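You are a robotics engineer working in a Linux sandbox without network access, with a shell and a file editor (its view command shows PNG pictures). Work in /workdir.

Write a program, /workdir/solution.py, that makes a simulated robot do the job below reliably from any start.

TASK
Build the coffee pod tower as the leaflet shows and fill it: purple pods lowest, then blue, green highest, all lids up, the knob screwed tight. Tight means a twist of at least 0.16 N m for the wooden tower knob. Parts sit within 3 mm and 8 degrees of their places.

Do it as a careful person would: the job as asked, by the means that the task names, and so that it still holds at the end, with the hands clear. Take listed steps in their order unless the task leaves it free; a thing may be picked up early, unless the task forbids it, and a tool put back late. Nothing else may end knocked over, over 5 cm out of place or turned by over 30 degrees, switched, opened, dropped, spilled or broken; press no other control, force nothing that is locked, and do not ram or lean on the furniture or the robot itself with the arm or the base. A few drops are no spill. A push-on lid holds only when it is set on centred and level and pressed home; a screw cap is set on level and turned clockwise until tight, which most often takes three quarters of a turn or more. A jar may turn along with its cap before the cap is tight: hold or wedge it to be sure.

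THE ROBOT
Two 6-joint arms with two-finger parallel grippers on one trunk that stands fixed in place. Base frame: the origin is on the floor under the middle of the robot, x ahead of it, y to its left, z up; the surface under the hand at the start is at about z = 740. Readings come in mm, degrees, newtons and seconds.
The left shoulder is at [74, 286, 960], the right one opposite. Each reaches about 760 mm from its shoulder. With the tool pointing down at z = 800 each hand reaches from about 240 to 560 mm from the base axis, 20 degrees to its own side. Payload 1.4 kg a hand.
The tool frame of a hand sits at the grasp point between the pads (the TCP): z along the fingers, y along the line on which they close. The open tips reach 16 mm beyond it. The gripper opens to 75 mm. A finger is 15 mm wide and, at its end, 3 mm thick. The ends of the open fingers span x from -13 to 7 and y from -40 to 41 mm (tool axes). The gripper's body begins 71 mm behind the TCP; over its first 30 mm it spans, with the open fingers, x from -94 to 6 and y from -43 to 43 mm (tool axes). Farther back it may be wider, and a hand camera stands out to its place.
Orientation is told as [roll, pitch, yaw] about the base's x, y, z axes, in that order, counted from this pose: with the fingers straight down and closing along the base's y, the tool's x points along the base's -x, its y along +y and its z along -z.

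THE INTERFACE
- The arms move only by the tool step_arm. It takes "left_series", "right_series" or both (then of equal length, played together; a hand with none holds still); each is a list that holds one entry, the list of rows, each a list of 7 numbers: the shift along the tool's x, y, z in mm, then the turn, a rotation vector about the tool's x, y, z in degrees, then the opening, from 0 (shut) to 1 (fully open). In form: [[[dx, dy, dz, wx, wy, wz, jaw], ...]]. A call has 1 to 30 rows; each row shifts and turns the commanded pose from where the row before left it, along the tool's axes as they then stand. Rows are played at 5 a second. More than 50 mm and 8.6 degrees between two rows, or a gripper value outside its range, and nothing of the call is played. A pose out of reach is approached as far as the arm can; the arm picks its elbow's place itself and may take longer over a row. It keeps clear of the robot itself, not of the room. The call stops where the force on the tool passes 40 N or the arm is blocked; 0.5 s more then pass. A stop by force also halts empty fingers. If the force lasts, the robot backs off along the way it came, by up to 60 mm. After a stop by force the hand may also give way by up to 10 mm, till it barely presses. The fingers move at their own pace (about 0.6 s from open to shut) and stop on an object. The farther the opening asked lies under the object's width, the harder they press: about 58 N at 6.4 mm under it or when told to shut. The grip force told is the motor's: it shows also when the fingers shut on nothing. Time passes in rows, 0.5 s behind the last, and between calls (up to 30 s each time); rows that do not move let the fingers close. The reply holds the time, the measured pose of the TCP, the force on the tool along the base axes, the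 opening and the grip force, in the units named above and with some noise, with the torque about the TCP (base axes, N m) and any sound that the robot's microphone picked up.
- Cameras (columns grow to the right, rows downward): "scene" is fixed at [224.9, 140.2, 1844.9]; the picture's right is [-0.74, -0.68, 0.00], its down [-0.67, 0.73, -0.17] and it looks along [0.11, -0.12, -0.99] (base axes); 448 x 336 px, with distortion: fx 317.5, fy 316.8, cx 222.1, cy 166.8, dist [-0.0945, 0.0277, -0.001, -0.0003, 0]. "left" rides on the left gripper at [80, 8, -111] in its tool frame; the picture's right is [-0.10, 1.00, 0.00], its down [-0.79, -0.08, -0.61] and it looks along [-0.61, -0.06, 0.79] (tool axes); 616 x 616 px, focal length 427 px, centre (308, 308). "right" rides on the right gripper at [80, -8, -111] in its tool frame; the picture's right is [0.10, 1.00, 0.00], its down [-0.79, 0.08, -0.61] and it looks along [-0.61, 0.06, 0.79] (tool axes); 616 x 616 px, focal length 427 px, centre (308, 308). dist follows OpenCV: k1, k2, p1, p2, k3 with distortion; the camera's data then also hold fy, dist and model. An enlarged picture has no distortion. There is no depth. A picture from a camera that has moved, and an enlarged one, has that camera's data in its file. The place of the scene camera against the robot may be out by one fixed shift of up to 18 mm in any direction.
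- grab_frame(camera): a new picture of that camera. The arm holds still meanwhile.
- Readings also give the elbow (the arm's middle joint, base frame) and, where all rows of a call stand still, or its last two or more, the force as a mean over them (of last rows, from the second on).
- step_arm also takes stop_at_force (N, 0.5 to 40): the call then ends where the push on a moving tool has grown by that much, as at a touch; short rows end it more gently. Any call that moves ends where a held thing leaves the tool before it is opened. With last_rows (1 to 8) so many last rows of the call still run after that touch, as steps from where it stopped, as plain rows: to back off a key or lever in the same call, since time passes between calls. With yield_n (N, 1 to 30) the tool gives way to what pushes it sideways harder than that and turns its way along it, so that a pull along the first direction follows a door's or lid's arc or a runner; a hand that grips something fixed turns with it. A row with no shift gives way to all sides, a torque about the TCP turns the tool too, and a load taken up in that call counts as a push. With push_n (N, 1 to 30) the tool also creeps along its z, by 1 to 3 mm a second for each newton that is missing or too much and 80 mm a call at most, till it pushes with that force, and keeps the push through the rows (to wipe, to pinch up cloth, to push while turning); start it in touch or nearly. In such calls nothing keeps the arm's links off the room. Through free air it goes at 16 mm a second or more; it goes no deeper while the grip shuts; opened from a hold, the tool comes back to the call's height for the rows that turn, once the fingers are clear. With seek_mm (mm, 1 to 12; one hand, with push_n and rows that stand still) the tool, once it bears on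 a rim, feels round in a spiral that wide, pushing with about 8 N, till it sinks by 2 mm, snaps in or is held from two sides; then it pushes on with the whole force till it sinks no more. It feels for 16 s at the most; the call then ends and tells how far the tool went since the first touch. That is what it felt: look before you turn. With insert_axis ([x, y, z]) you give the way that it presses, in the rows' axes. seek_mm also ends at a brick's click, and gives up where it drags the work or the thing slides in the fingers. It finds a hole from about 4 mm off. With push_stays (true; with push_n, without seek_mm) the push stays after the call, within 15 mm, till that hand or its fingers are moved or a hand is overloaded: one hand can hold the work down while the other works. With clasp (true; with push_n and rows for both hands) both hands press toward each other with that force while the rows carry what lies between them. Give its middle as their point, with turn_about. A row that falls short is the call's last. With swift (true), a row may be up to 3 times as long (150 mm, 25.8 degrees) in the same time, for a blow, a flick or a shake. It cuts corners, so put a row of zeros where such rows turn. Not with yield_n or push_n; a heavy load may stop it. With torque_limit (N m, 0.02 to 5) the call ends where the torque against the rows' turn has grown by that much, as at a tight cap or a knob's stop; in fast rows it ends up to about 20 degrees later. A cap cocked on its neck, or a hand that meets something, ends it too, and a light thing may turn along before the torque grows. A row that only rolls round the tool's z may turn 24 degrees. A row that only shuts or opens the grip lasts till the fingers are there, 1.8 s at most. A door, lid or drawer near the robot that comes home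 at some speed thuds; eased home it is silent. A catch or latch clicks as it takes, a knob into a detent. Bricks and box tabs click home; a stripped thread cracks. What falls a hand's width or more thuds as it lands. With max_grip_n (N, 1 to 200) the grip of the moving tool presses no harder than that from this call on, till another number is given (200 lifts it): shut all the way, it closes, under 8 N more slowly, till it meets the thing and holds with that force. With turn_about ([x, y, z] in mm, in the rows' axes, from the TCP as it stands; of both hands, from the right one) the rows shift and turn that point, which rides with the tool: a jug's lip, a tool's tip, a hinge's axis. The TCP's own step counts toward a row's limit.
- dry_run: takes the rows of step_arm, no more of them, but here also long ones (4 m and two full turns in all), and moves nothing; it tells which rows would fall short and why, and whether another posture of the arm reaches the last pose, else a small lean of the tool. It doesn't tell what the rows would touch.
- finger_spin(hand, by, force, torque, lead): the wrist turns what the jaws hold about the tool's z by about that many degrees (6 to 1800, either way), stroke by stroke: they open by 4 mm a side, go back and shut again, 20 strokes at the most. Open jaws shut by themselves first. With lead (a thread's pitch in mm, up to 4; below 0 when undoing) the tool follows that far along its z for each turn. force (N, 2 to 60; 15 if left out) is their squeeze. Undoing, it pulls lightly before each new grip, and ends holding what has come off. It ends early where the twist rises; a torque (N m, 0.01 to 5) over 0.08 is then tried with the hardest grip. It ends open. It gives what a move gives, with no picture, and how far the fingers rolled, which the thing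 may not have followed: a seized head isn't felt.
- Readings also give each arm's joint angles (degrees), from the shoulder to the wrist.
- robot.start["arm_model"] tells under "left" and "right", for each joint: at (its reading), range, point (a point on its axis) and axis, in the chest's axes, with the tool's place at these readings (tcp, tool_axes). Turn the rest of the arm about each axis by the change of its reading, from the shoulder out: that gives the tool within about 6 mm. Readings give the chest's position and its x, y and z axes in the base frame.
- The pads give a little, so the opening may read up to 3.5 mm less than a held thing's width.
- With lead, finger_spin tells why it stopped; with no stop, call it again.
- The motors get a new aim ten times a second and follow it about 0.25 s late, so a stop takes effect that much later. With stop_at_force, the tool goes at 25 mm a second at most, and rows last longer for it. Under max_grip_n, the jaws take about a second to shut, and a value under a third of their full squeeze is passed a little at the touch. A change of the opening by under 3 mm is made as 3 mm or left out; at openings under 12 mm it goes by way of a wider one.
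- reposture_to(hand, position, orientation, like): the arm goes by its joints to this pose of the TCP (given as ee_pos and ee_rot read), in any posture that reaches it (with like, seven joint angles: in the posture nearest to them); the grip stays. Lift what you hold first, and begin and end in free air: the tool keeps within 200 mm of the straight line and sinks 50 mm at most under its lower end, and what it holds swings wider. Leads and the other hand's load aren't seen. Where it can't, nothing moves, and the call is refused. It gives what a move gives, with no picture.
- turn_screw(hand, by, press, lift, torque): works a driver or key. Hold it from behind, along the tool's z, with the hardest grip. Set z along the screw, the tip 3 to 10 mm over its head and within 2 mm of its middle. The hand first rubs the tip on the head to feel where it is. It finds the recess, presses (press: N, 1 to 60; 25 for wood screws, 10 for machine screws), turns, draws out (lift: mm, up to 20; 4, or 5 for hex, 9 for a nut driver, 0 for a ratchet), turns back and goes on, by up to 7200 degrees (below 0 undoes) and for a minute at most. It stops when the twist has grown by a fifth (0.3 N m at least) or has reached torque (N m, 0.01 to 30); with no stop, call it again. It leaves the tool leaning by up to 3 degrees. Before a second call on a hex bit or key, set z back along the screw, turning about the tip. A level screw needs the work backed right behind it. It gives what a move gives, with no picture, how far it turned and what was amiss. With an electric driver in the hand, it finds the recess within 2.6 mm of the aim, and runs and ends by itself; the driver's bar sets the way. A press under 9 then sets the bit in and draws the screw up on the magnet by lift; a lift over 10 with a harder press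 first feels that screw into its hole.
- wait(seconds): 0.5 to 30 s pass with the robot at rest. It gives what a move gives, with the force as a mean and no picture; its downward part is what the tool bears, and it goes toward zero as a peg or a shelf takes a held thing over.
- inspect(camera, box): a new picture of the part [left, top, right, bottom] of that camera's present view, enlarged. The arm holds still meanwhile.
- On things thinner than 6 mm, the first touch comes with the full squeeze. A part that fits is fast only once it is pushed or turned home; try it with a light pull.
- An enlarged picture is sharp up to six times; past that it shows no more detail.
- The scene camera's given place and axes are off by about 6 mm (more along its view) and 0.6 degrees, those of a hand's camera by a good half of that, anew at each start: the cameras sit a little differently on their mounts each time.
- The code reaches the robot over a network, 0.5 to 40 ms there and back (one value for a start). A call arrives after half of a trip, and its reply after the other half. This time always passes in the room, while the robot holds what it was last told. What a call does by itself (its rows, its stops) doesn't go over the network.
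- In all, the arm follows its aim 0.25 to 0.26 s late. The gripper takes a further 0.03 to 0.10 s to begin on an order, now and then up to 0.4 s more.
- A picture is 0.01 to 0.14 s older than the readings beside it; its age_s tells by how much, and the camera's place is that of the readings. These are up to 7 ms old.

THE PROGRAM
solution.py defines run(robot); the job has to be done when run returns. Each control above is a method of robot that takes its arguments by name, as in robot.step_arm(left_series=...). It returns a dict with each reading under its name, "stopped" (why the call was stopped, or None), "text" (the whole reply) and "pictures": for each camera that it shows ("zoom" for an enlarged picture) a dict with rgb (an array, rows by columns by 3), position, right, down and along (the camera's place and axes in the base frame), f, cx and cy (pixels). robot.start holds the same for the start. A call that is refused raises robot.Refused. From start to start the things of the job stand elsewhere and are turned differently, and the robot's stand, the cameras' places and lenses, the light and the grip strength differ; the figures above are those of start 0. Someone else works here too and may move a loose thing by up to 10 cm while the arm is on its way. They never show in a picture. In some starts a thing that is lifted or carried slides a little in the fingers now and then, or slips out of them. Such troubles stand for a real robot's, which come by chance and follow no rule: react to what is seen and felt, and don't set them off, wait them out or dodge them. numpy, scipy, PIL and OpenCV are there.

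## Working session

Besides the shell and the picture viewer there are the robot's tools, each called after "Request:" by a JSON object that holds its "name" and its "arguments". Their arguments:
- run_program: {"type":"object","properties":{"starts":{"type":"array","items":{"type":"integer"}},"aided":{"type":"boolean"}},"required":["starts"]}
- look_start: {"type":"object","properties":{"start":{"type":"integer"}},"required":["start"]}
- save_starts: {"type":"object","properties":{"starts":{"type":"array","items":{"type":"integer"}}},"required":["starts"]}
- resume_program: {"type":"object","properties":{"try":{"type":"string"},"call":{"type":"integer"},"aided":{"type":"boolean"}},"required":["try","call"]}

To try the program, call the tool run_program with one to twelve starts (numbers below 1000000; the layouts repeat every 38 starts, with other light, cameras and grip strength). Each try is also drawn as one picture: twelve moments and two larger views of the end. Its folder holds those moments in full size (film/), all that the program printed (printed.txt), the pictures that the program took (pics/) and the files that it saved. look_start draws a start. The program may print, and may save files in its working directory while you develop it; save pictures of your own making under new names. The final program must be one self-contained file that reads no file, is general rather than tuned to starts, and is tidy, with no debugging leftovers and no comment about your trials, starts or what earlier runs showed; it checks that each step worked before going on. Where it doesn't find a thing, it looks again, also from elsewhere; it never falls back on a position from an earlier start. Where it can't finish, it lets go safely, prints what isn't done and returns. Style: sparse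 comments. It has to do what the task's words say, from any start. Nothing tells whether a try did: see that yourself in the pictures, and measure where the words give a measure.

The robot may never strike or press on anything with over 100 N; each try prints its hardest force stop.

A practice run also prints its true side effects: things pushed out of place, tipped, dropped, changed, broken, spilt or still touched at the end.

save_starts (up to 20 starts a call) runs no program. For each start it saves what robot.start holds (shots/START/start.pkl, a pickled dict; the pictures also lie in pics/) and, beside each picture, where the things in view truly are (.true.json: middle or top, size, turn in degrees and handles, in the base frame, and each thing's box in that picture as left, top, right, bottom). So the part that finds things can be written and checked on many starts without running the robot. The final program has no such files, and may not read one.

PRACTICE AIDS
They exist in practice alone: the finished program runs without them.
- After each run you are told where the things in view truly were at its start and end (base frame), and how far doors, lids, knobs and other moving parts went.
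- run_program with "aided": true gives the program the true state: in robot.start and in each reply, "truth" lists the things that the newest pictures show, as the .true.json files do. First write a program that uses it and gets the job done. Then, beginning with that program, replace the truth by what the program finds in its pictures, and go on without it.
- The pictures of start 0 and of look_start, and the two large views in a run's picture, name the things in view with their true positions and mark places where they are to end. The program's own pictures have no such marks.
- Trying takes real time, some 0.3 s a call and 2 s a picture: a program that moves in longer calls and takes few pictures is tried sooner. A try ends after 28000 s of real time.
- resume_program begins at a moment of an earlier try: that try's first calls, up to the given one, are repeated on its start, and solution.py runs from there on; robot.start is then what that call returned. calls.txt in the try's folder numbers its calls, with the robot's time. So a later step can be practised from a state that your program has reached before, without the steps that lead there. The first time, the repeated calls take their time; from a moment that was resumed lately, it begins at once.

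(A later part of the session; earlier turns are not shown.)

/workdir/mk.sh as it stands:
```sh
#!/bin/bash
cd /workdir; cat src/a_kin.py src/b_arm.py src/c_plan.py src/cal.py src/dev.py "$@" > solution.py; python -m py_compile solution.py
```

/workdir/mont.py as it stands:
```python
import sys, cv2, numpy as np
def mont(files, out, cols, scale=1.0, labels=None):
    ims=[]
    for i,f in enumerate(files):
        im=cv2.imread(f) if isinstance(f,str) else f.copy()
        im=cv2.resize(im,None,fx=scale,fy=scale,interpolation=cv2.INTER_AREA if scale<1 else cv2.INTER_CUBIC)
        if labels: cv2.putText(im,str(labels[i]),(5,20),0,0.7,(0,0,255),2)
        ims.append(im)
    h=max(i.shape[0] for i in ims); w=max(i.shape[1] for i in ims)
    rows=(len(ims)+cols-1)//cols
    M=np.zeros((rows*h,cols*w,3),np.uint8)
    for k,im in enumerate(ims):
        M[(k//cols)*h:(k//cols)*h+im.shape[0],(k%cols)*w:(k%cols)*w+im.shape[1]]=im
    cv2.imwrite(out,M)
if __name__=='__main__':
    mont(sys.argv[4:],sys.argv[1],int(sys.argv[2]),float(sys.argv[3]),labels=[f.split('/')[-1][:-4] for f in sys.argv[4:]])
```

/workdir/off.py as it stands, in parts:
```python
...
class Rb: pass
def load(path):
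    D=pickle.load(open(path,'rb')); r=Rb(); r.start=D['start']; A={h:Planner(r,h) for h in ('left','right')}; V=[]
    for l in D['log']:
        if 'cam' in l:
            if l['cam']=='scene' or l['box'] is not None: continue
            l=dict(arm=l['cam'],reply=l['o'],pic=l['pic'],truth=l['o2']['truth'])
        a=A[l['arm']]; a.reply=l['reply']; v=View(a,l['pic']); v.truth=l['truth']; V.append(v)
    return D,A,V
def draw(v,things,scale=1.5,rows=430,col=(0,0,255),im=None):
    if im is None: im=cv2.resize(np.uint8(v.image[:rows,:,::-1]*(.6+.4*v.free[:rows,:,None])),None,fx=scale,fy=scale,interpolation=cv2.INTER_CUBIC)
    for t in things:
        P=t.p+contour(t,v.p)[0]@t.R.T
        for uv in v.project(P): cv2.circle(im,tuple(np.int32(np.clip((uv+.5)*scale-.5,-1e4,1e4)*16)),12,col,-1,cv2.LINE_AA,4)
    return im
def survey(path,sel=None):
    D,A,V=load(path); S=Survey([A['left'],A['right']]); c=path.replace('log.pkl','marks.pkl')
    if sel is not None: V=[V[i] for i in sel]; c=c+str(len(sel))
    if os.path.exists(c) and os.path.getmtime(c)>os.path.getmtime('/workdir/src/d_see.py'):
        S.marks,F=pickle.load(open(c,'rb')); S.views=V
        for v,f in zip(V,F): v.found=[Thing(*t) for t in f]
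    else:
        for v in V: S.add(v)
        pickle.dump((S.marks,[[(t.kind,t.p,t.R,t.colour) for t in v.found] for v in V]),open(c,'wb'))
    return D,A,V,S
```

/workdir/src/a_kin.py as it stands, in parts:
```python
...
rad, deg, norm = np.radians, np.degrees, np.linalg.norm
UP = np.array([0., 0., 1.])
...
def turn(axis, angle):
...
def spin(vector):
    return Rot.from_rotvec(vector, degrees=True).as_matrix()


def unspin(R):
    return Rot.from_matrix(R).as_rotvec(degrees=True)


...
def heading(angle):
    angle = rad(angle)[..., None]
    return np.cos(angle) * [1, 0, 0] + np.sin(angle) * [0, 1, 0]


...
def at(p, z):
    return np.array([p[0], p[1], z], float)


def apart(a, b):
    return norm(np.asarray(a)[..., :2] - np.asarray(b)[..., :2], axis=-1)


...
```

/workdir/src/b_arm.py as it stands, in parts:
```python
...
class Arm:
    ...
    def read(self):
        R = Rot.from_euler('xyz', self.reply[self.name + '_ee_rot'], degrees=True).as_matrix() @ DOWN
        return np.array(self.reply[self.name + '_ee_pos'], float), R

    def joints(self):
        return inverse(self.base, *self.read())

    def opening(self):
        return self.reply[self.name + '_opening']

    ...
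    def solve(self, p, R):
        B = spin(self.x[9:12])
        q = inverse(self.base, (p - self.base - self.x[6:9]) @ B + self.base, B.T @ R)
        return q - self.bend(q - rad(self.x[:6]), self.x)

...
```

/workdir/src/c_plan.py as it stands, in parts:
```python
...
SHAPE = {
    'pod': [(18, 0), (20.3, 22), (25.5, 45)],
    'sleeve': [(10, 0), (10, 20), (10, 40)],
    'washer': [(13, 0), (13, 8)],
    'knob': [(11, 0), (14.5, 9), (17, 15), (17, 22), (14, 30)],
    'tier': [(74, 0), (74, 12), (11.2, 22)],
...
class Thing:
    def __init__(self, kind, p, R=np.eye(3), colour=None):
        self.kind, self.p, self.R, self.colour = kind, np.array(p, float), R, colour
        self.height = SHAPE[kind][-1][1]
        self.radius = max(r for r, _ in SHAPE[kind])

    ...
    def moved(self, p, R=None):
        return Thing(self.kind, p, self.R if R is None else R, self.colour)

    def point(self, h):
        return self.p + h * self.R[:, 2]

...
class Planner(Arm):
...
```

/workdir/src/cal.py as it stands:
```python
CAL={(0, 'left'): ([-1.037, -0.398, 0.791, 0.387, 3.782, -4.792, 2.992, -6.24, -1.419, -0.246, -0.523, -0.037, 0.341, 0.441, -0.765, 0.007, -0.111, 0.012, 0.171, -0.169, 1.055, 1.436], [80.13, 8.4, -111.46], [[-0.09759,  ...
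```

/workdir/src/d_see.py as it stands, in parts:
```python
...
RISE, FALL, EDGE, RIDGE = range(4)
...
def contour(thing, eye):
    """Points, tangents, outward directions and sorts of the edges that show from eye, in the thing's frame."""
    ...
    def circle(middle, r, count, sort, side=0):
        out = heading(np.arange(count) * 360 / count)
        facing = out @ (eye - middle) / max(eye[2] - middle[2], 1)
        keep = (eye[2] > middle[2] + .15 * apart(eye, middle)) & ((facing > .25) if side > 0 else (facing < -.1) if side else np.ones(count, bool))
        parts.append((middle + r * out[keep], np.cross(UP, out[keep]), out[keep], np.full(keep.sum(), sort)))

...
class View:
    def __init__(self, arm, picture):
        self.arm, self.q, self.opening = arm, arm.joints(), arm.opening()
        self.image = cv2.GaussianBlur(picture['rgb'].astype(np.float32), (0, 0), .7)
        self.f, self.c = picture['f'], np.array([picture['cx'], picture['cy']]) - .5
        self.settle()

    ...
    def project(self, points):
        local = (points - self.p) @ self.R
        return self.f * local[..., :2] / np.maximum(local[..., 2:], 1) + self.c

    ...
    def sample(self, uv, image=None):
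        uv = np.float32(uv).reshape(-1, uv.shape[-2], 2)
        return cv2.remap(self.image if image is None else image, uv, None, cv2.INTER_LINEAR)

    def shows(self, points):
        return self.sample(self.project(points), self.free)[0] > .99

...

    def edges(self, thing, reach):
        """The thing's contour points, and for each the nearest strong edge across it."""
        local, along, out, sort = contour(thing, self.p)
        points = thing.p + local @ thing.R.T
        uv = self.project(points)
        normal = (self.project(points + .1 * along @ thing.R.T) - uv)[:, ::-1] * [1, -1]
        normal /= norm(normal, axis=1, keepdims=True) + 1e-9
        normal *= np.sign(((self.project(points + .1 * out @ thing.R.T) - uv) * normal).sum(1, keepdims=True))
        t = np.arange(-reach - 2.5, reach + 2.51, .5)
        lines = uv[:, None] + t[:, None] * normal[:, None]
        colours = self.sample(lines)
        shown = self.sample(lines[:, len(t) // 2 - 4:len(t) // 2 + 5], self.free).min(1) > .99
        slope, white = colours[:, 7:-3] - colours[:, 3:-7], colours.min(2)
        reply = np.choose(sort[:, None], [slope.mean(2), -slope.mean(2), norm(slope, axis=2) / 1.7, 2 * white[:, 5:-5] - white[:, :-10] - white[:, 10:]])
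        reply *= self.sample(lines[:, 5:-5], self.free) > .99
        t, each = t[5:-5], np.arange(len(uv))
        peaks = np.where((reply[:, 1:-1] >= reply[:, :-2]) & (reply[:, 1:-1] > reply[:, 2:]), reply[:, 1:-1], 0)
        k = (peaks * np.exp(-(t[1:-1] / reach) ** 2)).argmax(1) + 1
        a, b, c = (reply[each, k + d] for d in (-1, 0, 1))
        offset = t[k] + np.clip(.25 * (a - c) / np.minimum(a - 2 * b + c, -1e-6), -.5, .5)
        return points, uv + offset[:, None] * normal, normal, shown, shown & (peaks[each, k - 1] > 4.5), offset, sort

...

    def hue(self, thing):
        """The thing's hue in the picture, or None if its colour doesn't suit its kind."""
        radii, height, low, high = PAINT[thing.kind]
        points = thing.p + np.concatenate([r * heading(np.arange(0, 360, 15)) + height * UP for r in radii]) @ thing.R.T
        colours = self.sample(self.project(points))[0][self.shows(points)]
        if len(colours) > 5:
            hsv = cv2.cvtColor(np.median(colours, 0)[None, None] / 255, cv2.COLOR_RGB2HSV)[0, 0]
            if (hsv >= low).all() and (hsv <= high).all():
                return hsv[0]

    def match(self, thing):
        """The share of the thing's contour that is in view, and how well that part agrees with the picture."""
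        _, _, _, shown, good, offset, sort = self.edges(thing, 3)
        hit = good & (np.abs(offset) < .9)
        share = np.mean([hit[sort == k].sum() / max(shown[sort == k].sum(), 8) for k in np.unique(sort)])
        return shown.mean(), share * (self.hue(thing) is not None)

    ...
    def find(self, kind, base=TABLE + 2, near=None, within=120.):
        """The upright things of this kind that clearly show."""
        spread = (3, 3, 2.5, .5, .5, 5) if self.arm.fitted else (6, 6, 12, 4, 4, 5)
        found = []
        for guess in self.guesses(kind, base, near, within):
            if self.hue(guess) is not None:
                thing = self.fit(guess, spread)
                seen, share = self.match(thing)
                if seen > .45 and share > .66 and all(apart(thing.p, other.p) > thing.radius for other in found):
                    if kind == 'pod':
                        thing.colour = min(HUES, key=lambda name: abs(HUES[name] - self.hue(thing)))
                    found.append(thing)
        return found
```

View /workdir/view/m.png

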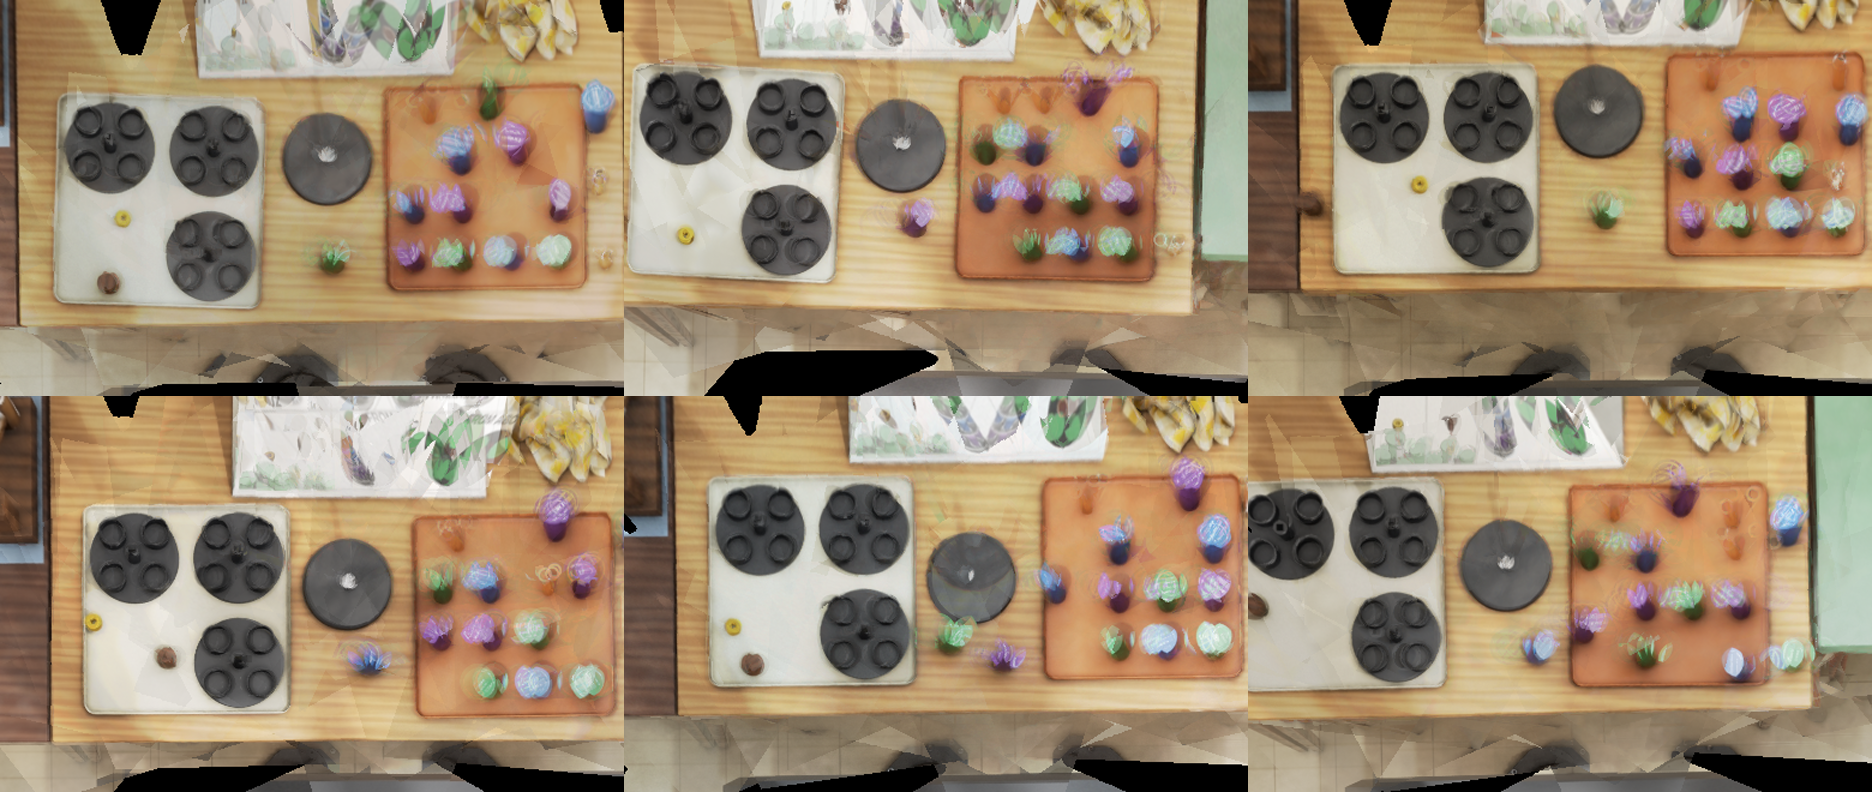

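```bash
cd /workdir && python - <<'E'
import cv2,glob,numpy as np
from mont import mont
ims=[]
for s in (0,3,8,11,17,22,29,35):
    im=cv2.imread(glob.glob(f'shots/{s}/pics/*scene.png')[0]); ims.append(im)
mont(ims,'view/m.png',4,1.05,labels=(0,3,8,11,17,22,29,35))
E
ls runs/015_start2/pics | head -50
```

```text
000_left.json
000_left.png
000_right.json
000_right.png
000_scene.json
000_scene.png
009_left.json
009_left.png
012_left.json
012_left.png
016_left.json
016_left.png
019_left.json
019_left.png
023_left.json
023_left.png
026_left.json
026_left.png
030_left.json
030_left.png
033_left.json
033_left.png
037_left.json
037_left.png
040_left.json
040_left.png
045_right.json
045_right.png
048_right.json
048_right.png
052_right.json
052_right.png
055_right.json
055_right.png
059_right.json
059_right.png
062_right.json
062_right.png
066_right.json
066_right.png
069_right.json
069_right.png
073_right.json
073_right.png
076_right.json
076_right.png
078_scene.json
078_scene.png
```

View /workdir/view/m.png

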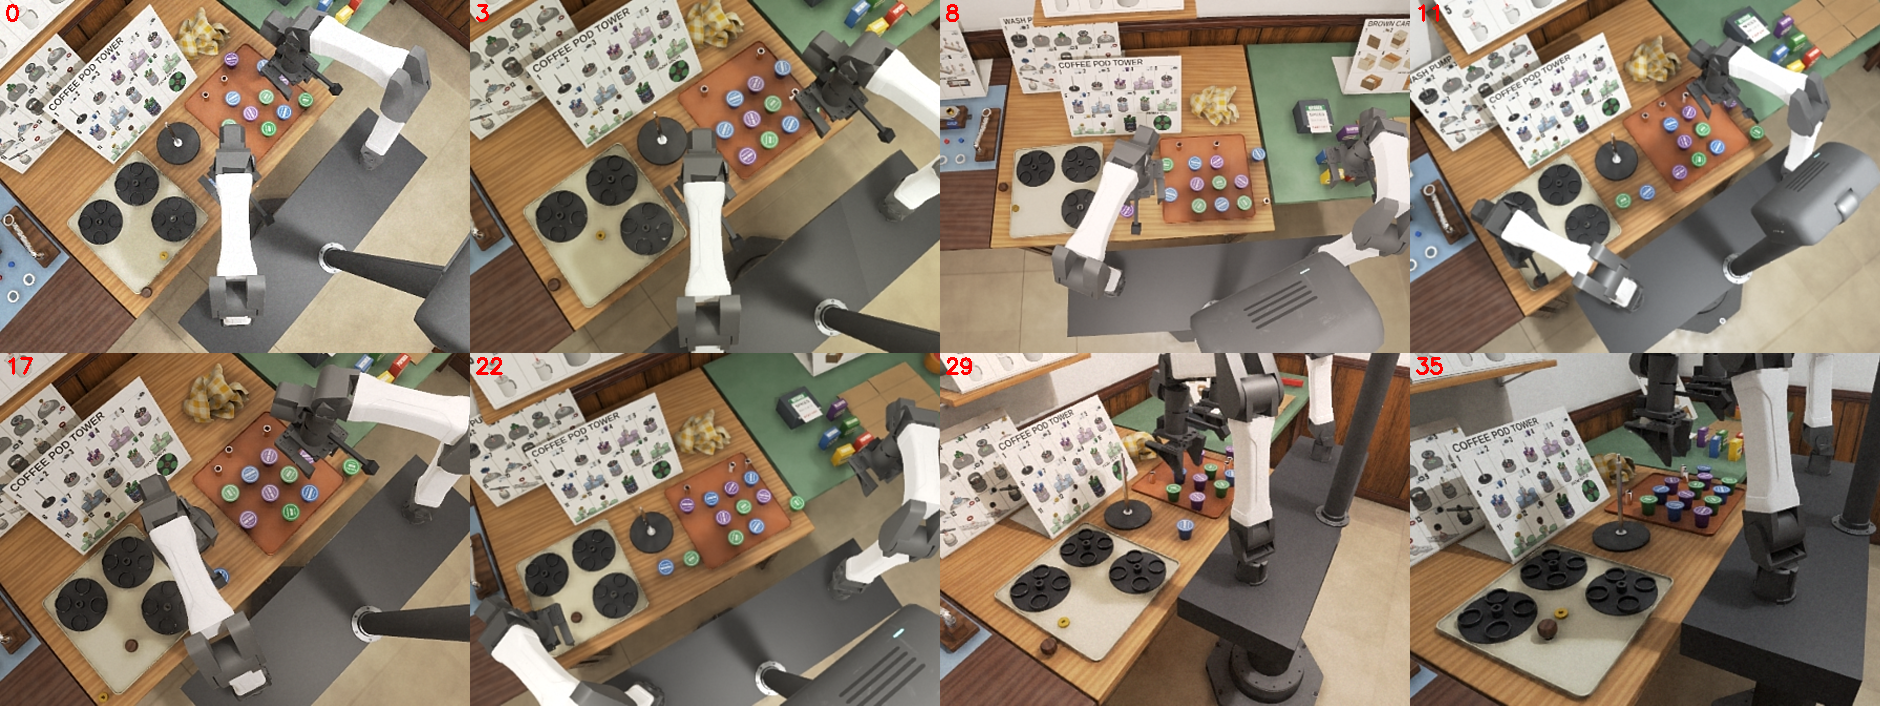

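View /workdir/runs/015_start2/film.png

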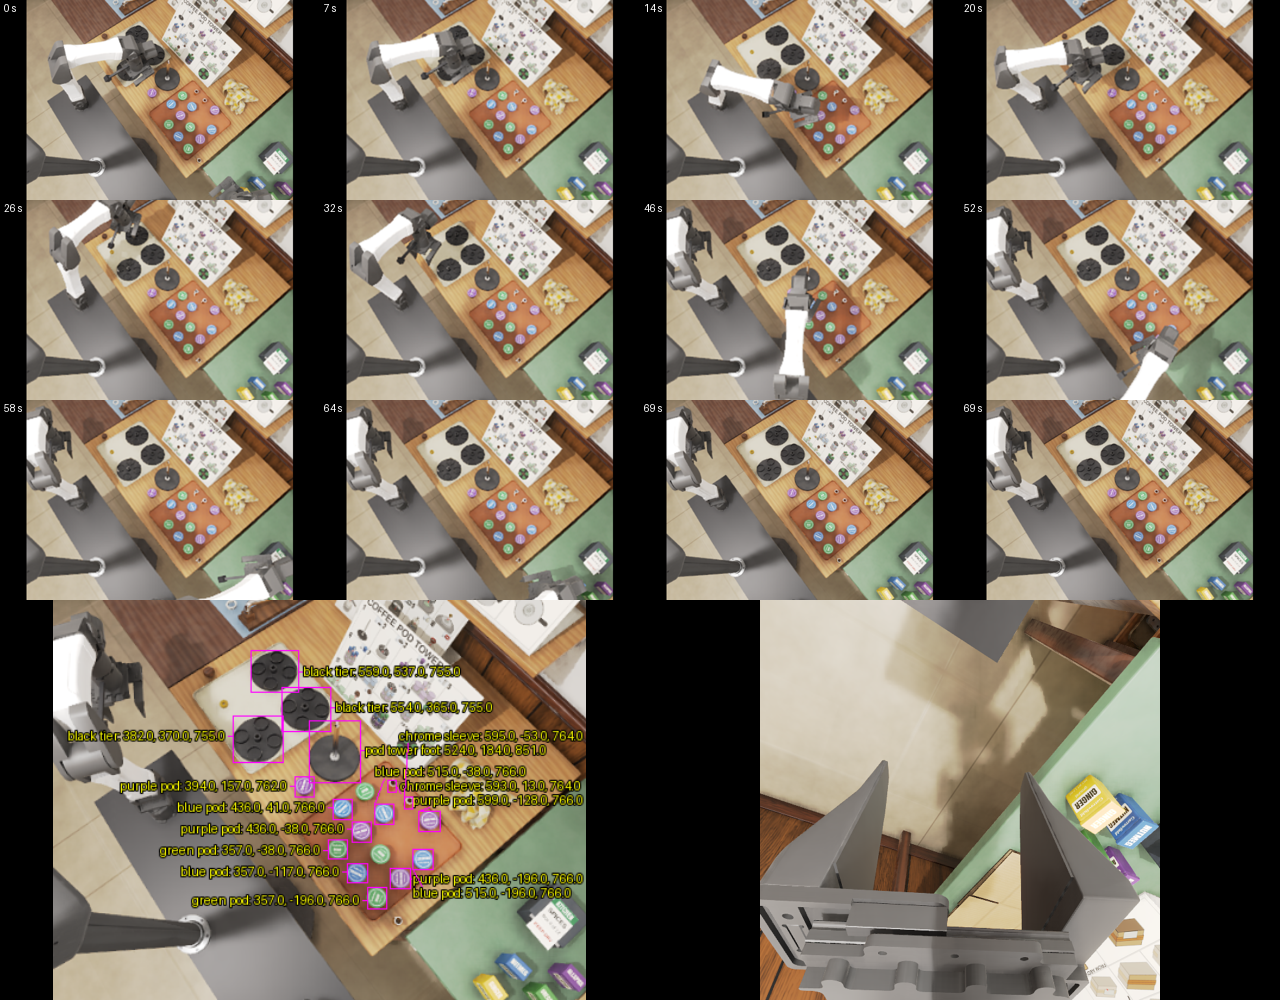

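```bash
cd /workdir && python - <<'E'
s=open('src/d_see.py').read()
s=s.replace("""    def __init__(self, arm, picture):
        self.arm, self.q, self.opening = arm, arm.joints(), arm.opening()
""","""    def __init__(self, arm, picture, things=()):
        self.arm, self.q, self.opening, self.things = arm, arm.joints(), arm.opening(), list(things)
""")
a=s.index("    def edges("); b=s.index("    def hue(")
s=s[:a]+'''    def covered(self, points, owner):
        \"\"\"Which of the owner's points lie behind other things.\"\"\"
        hidden = np.zeros(len(points), bool)
        for thing in self.things:
            if thing.name is owner.name or apart(thing.p, owner.p) > thing.radius + owner.radius + apart(owner.p, self.p):
                continue
            radii, heights = np.transpose(SHAPE[thing.kind])
            h = np.arange(1, thing.height + .1, 3.5)
            local, eye = (points - thing.p) @ thing.R, (self.p - thing.p) @ thing.R
            t = (h - local[:, 2:]) / (eye[2] - local[:, 2:])
            off = np.hypot(*(local[:, k:k + 1] + t * (eye[k] - local[:, k:k + 1]) for k in (0, 1)))
            hidden |= ((t > .01) & (t < 1) & (off < np.interp(h, heights, radii) + 1)).any(1)
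        return hidden

    def edges(self, thing, reach):
        \"\"\"The thing's contour points, and for each the nearest strong edge across it.\"\"\"
        local, along, out, sort = contour(thing, self.p)
        points = thing.p + local @ thing.R.T
        uv = self.project(points)
        normal = (self.project(points + .1 * along @ thing.R.T) - uv)[:, ::-1] * [1, -1]
        normal /= norm(normal, axis=1, keepdims=True) + 1e-9
        normal *= np.sign(((self.project(points + .1 * out @ thing.R.T) - uv) * normal).sum(1, keepdims=True))
        t = np.arange(-reach - 2.5, reach + 2.51, .5)
        lines = uv[:, None] + t[:, None] * normal[:, None]
        colours, free = self.sample(lines), self.sample(lines, self.free) > .99
        shown = free[:, len(t) // 2 - 4:len(t) // 2 + 5].all(1) & ~self.covered(points, thing)
        slope, white = colours[:, 7:-3] - colours[:, 3:-7], colours.min(2)
        ridge = 2 * white[:, 5:-5] - white[:, :-10] - white[:, 10:]
        reply = np.choose(sort[:, None], [slope.mean(2), -slope.mean(2), norm(slope, axis=2) / 1.7, ridge]) * free[:, 5:-5]
        t, each = t[5:-5], np.arange(len(uv))
        peaks = np.where((reply[:, 1:-1] >= reply[:, :-2]) & (reply[:, 1:-1] > reply[:, 2:]), reply[:, 1:-1], 0)
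        k = (peaks * np.exp(-(t[1:-1] / reach) ** 2)).argmax(1) + 1
        a, b, c = (reply[each, k + d] for d in (-1, 0, 1))
        offset = t[k] + np.clip(.25 * (a - c) / np.minimum(a - 2 * b + c, -1e-6), -.5, .5)
        return points, uv + offset[:, None] * normal, normal, shown, shown & (peaks[each, k - 1] > 4.5), offset, sort

    def fit(self, things, spread, reaches=(5, 3, 2)):
        \"\"\"The things moved as one onto their edges; spread tells how far they may shift (mm) and turn (degrees).\"\"\"
        pivot, moved = things[-1].point(things[-1].height), np.zeros(6)
        weights = np.diag(1 / np.square(np.array(spread, float)))

        def placed():
            R = spin(moved[3:])
            return [thing.moved(pivot + moved[:3] + R @ (thing.p - pivot), R @ thing.R) for thing in things]

        for reach in reaches:
            points, found, normal, _, good, _, sort = (np.concatenate(part) for part in zip(*(self.edges(thing, reach) for thing in placed())))
            if good.sum() < 8:
                break
            local, found, normal = (points[good] - pivot - moved[:3]) @ spin(moved[3:]), found[good], normal[good]
            trust = np.where(sort[good] == EDGE, 1., 2.5)
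            for _ in range(4):
                arms = local @ spin(moved[3:]).T
                points = pivot + moved[:3] + arms
                miss = ((self.project(points) - found) * normal).sum(1)
                seen = (points - self.p) @ self.R
                pull = self.f * np.c_[normal / seen[:, 2:], -(normal * seen[:, :2]).sum(1) / seen[:, 2] ** 2] @ self.R.T
                slopes = np.c_[pull, rad(np.cross(arms, pull))]
                weight = trust / (1 + (miss / (reach / 4)) ** 2)
                moved -= np.linalg.solve(slopes.T @ (slopes * weight[:, None]) + weights, slopes.T @ (weight * miss) + weights @ moved)
        return placed()

'''+s[b:]
s=s.replace("thing = self.fit(guess, spread)","thing, = self.fit([guess], spread)")
s=s.replace("        colours = self.sample(self.project(points))[0][self.shows(points)]","        colours = self.sample(self.project(points))[0][self.shows(points) & ~self.covered(points, thing)]")
s=s.replace("thing.name is owner.name","thing.token is owner.token")
open('src/d_see.py','w').write(s)
s=open('src/c_plan.py').read()
s=s.replace("""    def __init__(self, kind, p, R=np.eye(3), colour=None):
        self.kind, self.p, self.R, self.colour = kind, np.array(p, float), R, colour
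""","""    def __init__(self, kind, p, R=np.eye(3), colour=None, token=None):
        self.kind, self.p, self.R, self.colour = kind, np.array(p, float), R, colour
        self.token = token or object()
""").replace("self.R if R is None else R, self.colour)","self.R if R is None else R, self.colour, self.token)")
open('src/c_plan.py','w').write(s)
E
cat >> off.py <<'E'
def devlog(path,s=0):
    g={}; exec(open('/workdir/src/cal.py').read(),g); r=Rb(); r.start=pickle.load(open(f'/workdir/shots/{s}/start.pkl','rb')); A={}
    for h in ('left','right'):
        a=A[h]=Planner(r,h); x,mp,mR=g['CAL'][s,h]; a.x=np.array(x); a.mount=(np.array(mp),np.array(mR)); a.fitted=True
    V=[]
    for l in pickle.load(open(path,'rb')):
        a=A[l['arm']]; a.joints=lambda l=l:l['q']; a.opening=lambda l=l:l['open']; v=View(a,l['pic']); v.tag=l['tag']; v.truth=l['truth']; v.tool=l['tool']; V.append(v)
    return V
E
cat > t.py <<'E'
from off import *
V=devlog('runs/017_start0/log.pkl')+devlog('runs/020_start0/log.pkl')[-2:]
ims=[]
def show(v,T,c,w=70):
    im=draw(v,T,4*426.8/v.f,616); u=v.project(c)*4*426.8/v.f; return cv2.getRectSubPix(im,(4*2*w,4*2*w),(float(u[0]),float(u[1]))) if v.f<500 else cv2.resize(im,(8*w,8*w))
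C=np.array([355.4,55.8]); rz=turn(2,rad(-107))
for v in V:
    if v.f>500: continue
    p,R=v.tool; foot=Thing('foot',at(C,740),rz); tier=Thing('tier',at(C,880),rz); sl=Thing('sleeve',at(C,902)); wa=Thing('washer',at(C,942))
    v.things=[foot,tier,sl]; T=[]
    if v.tag in('washer','washerover'): T=[Thing('washer',p+R@[1,0,13]-4.5*UP)]
    if v.tag in('knob','knobover','knobon'): T=[Thing('knob',p+R@[1,0,4]-22.5*UP)]
    if v.tag=='washeron': T=[wa]
    if v.tag=='open': T=[Thing('knob',at(C,950))]
    F=v.fit(T,(3,3,3,5,5,.01),(10,5,3,2)); v.things+=F; out=F[:]
    print(v.tag,T[0].p,'->',F[0].p,unspin(F[0].R),np.round(v.match(F[0]),2),'in tool',R.T@(F[0].p-p))
    if v.tag not in ('washer','knob'):
        for G in ([tier],[sl]):
            F2=v.fit(G,(3,3,3,.3,.3,3),(8,4,2)); print('    ',G[0],F2[0].p-G[0].p,np.round(v.match(F2[0]),2)); out+=F2
    ims.append(show(v,out,F[0].p))
mont(ims,'view/m.png',4,.8)
E
OMP_NUM_THREADS=1 python t.py
```

```text
washer [328.97 342.52 790.65] -> [331.28 342.65 790.1 ] [-0.52  2.23 -0.  ] [0.67 0.74] in tool [-1.33 -0.26 18.03]
washerover [356.15  55.72 969.98] -> [354.62  53.69 969.13] [ 2.07  0.93 -0.  ] [0.67 0.77] in tool [-1.51 -0.34 18.36]
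     tier [0.08 0.66 0.54] [0.77 0.85]
     sleeve [0.88 1.51 0.07] [0.68 0.72]
washeron [355.4  55.8 942. ] -> [354.63  55.5  939.99] [2.19 0.97 0.  ] [0.75 0.88] in tool [ 0.04 -2.66 52.98]
     tier [-0.34  1.04  0.26] [0.81 0.81]
     sleeve [ 0.68  1.82 -0.7 ] [0.21 0.  ]
knob [289.72 453.85 777.9 ] -> [289.11 452.78 778.03] [ 0.94 -6.17 -0.  ] [0.73 0.8 ] in tool [ 1.71 -0.22 26.39]
knobover [355.18  54.75 967.47] -> [356.25  56.47 968.46] [-1.9   5.47 -0.  ] [0.72 0.69] in tool [ 2.83 -0.63 25.51]
     tier [0.37 0.14 1.07] [0.7  0.82]
     sleeve [1.5  1.13 1.95] [0.59 0.  ]
knobon [355.6   55.08 957.13] -> [357.58  55.86 957.98] [-3.6   3.53 -0.  ] [0.73 0.75] in tool [ 2.83  0.57 25.67]
     tier [0.22 0.04 0.23] [0.71 0.83]
     sleeve [1.13 1.14 0.89] [0.38 0.  ]
open [355.4  55.8 950. ] -> [354.23  56.05 950.16] [-0.49  0.69 -0.  ] [1.   0.73] in tool [ 4.54 -0.03 19.83]
     tier [-0.15  0.21  0.21] [0.71 0.87]
     sleeve [-0.8   0.66  3.2 ] [0.35 0.  ]
```

View /workdir/view/m.png

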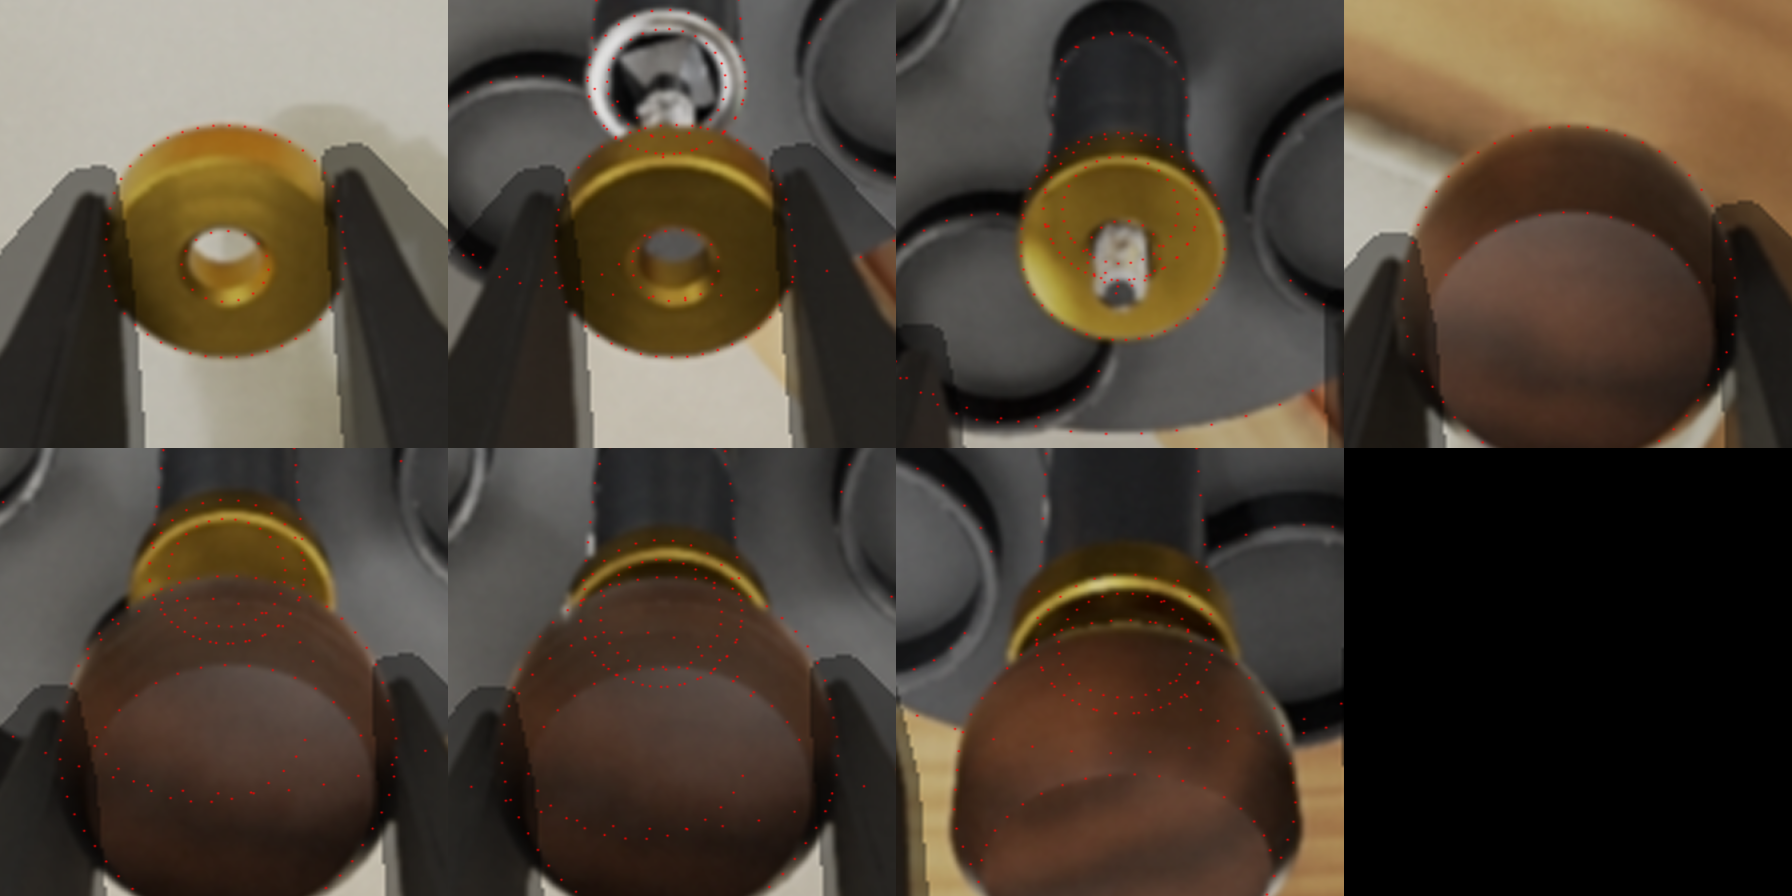

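```bash
cd /workdir && cat > t.py <<'E'
from off import *
C=np.array([355.4,55.8])
items=[]
for v in devlog('runs/018_start0/log.pkl')[:8]:
    if v.f>500: items.append((v,Thing('knob',at(C,957))))
items.append((devlog('runs/020_start0/log.pkl')[-1],Thing('knob',at(C,950.3))))
V=devlog('runs/014_start0/log.pkl')
items+=[(V[3],Thing('knob',(291,458,740))),(V[5],Thing('knob',(291,458,740)))]
V=devlog('runs/017_start0/log.pkl')
items.append((V[11],Thing('knob',at(C,957.5))))
ims=[]
for v,t in items:
    v.free[:]=1
    f,=v.fit([t],(3,3,3,.01,.01,.01),(40,20,10,6)); print(f.p-t.p, deg(np.arctan2(v.p[2]-t.p[2]-18,apart(v.p,t.p))))
    im=np.uint8(np.clip(v.image[...,::-1]*1.3,0,255)).copy()
    for uv in v.project(f.p+contour(f,v.p)[0]): cv2.circle(im,tuple(np.int32(uv)),2,(0,255,0),-1)
    u=v.project(f.point(15)); w=int(26*v.f/norm(v.p-f.p)); ims.append(cv2.resize(cv2.getRectSubPix(im,(2*w,2*w),(float(u[0]),float(u[1]))),(460,460)))
mont(ims,'view/m.png',4,1)
E
OMP_NUM_THREADS=1 python t.py
```

```text
[ 2.83 -0.09  2.78] 53.81650295651922
[2.9  0.   2.55] 52.59856929474158
[ 2.28 -0.15  1.72] 50.16005075719029
[2.75 0.7  1.12] 47.00763042157195
[-2.07  0.63  1.32] 44.95648218147682
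[-1.64 -1.56  2.06] 34.87047656988171
[-1.04 -0.04  0.92] 39.338590495500604
[3.01 1.63 0.38] 56.982718725967196
```

View /workdir/view/m.png

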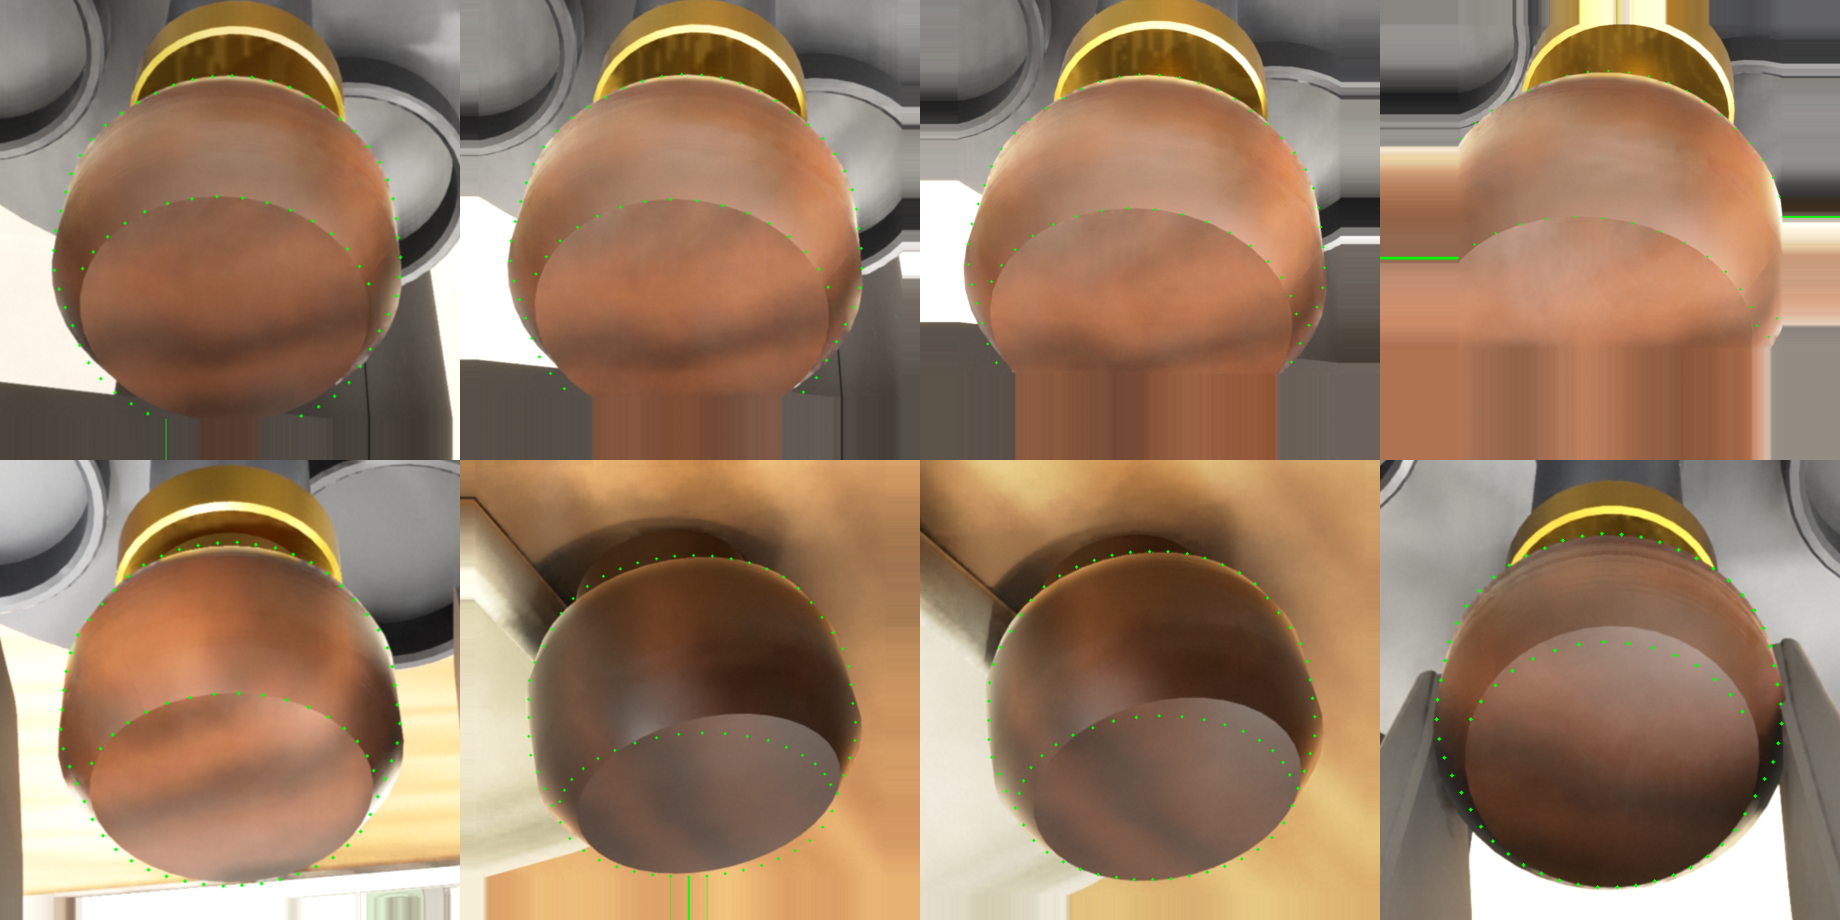

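```bash
cd /workdir && cat > t.py <<'E'
from off import *
C=np.array([355.4,55.8])
items=[]
for v in devlog('runs/018_start0/log.pkl')[:6]:
    if v.f>500: items.append((v,Thing('knob',at(C,957.5)),1))
for v in devlog('runs/020_start0/log.pkl')[-1:]: items.append((v,Thing('knob',at(C,950.3)),.3))
for k,v in enumerate(devlog('runs/019_start0/log.pkl')[1::2]):
    if k%3==1: items.append((v,Thing('knob',at(C,957.3-k*.36)),1))
V=devlog('runs/014_start0/log.pkl')
items+=[(V[3],Thing('knob',(291,458,741)),12),(V[5],Thing('knob',(291,458,741)),12)]
V=devlog('runs/017_start0/log.pkl')
items+=[(V[11],Thing('knob',at(C,957.5)),8),(V[7],Thing('knob',(289,453,778)),8)]
for v,t,_ in items:
    v.free[:]=1; v.free[:3]=v.free[-3:]=v.free[:,:3]=v.free[:,-3:]=0; v.image=cv2.GaussianBlur(v.image,(0,0),1.5)*2.5
T=[v.fit([t],(3,3,1,s,s,.01),(40,30,20,10,6))[0] for v,t,s in items]
def prof(z): return [(11,0),(z[0],z[1]),(z[2],z[3]),(z[4],z[5]),(z[6],z[7]),(z[8],30)]
z=np.array([13,8,15.5,11,16.5,16,17,23,13.7])
for it in range(4):
    SHAPE['knob']=prof(z); E=[v.edges(t,8) for (v,_,_),t in zip(items,T)]
    def res(y):
        SHAPE['knob']=prof(y[:9]); out=[]
        for k,((v,t0,s),t,e) in enumerate(zip(items,T,E)):
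            m=y[9+5*k:14+5*k]; tt=t.moved(t.p+m[:3],spin([*m[3:],0])@t.R)
            top=np.arange(len(e[0]))>=56
            for sel,P in ((~top,np.concatenate([r*heading(np.arange(0,360,3))+h*UP for r,h in SHAPE['knob'][1:]])),(top,y[8]*heading(np.arange(0,360,3))+30*UP)):
                g=e[4]&sel; uv=v.project(tt.p+P@tt.R.T); n=e[2][g]
                out.append(((uv@n.T).max(0)-(e[1][g]*n).sum(1))/1.5)
            out.append(np.r_[(tt.p-t0.p)/[1,1,.7]*(3 if s<2 else .5),unspin(tt.R)[:2]/s*3])
        out.append((y[:9]-z)/2); return np.concatenate(out)
    y=least_squares(res,np.r_[z,np.zeros(5*len(T))],loss='cauchy',max_nfev=8).x; z=y[:9]; print(z,np.median(np.abs(res(y))))
    T=[t.moved(t.p+y[9+5*k:12+5*k],spin([*y[12+5*k:14+5*k],0])@t.R) for k,t in enumerate(T)]
ims=[]
for (v,t,s),f in zip(items,T):
    print(f.p-t.p,unspin(f.R))
    im=np.uint8(np.clip(v.image[...,::-1]*.55,0,255)).copy()
    for uv in v.project(f.p+contour(f,v.p)[0]@f.R.T): cv2.circle(im,tuple(np.int32(uv)),2,(0,255,0),-1)
    u=v.project(f.point(15)); w=int(26*v.f/norm(v.p-f.p)); ims.append(cv2.resize(cv2.getRectSubPix(im,(2*w,2*w),(float(u[0]),float(u[1]))),(400,400)))
mont(ims,'view/m.png',4,1)
E
OMP_NUM_THREADS=1 python t.py
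```

```text
[12.79  8.25 15.62 10.95 16.47 16.03 17.31 22.64 13.92] 0.6150315436416823
[12.7   8.34 15.68 11.08 16.27 12.54 17.28 22.69 13.78] 0.32054104750837575
[12.7   8.34 15.68 11.1  16.6  13.36 17.27 22.87 13.78] 0.2724030149357949
[12.7   8.34 15.64 11.04 16.75 13.78 17.29 22.96 13.77] 0.26781042278347894
[ 1.43 -0.21 -0.43] [-0.08 -0.19  0.  ]
[ 1.8  -0.09  0.1 ] [-0.18  0.05  0.  ]
[ 1.53 -0.23 -0.01] [-0.15  0.08  0.  ]
[-1.44  0.59  0.39] [-0.   -0.02  0.  ]
[-0.57  0.9  -0.82] [-0.03 -0.02 -0.  ]
[ 0.04  1.09 -0.09] [-0.21 -0.12  0.  ]
[-0.26  1.26 -0.17] [-0.04 -0.08  0.  ]
[-0.21  1.39 -0.12] [-0.06 -0.   -0.  ]
[ 1.99  0.26 -0.78] [-0.08 -8.37 -0.04]
[ 1.99  0.12 -0.41] [-0.13 -8.42 -0.03]
[0.91 0.64 0.95] [-2.85  6.33 -0.01]
[ 0.27 -0.54  0.75] [ 0.71 -7.32 -0.02]
```

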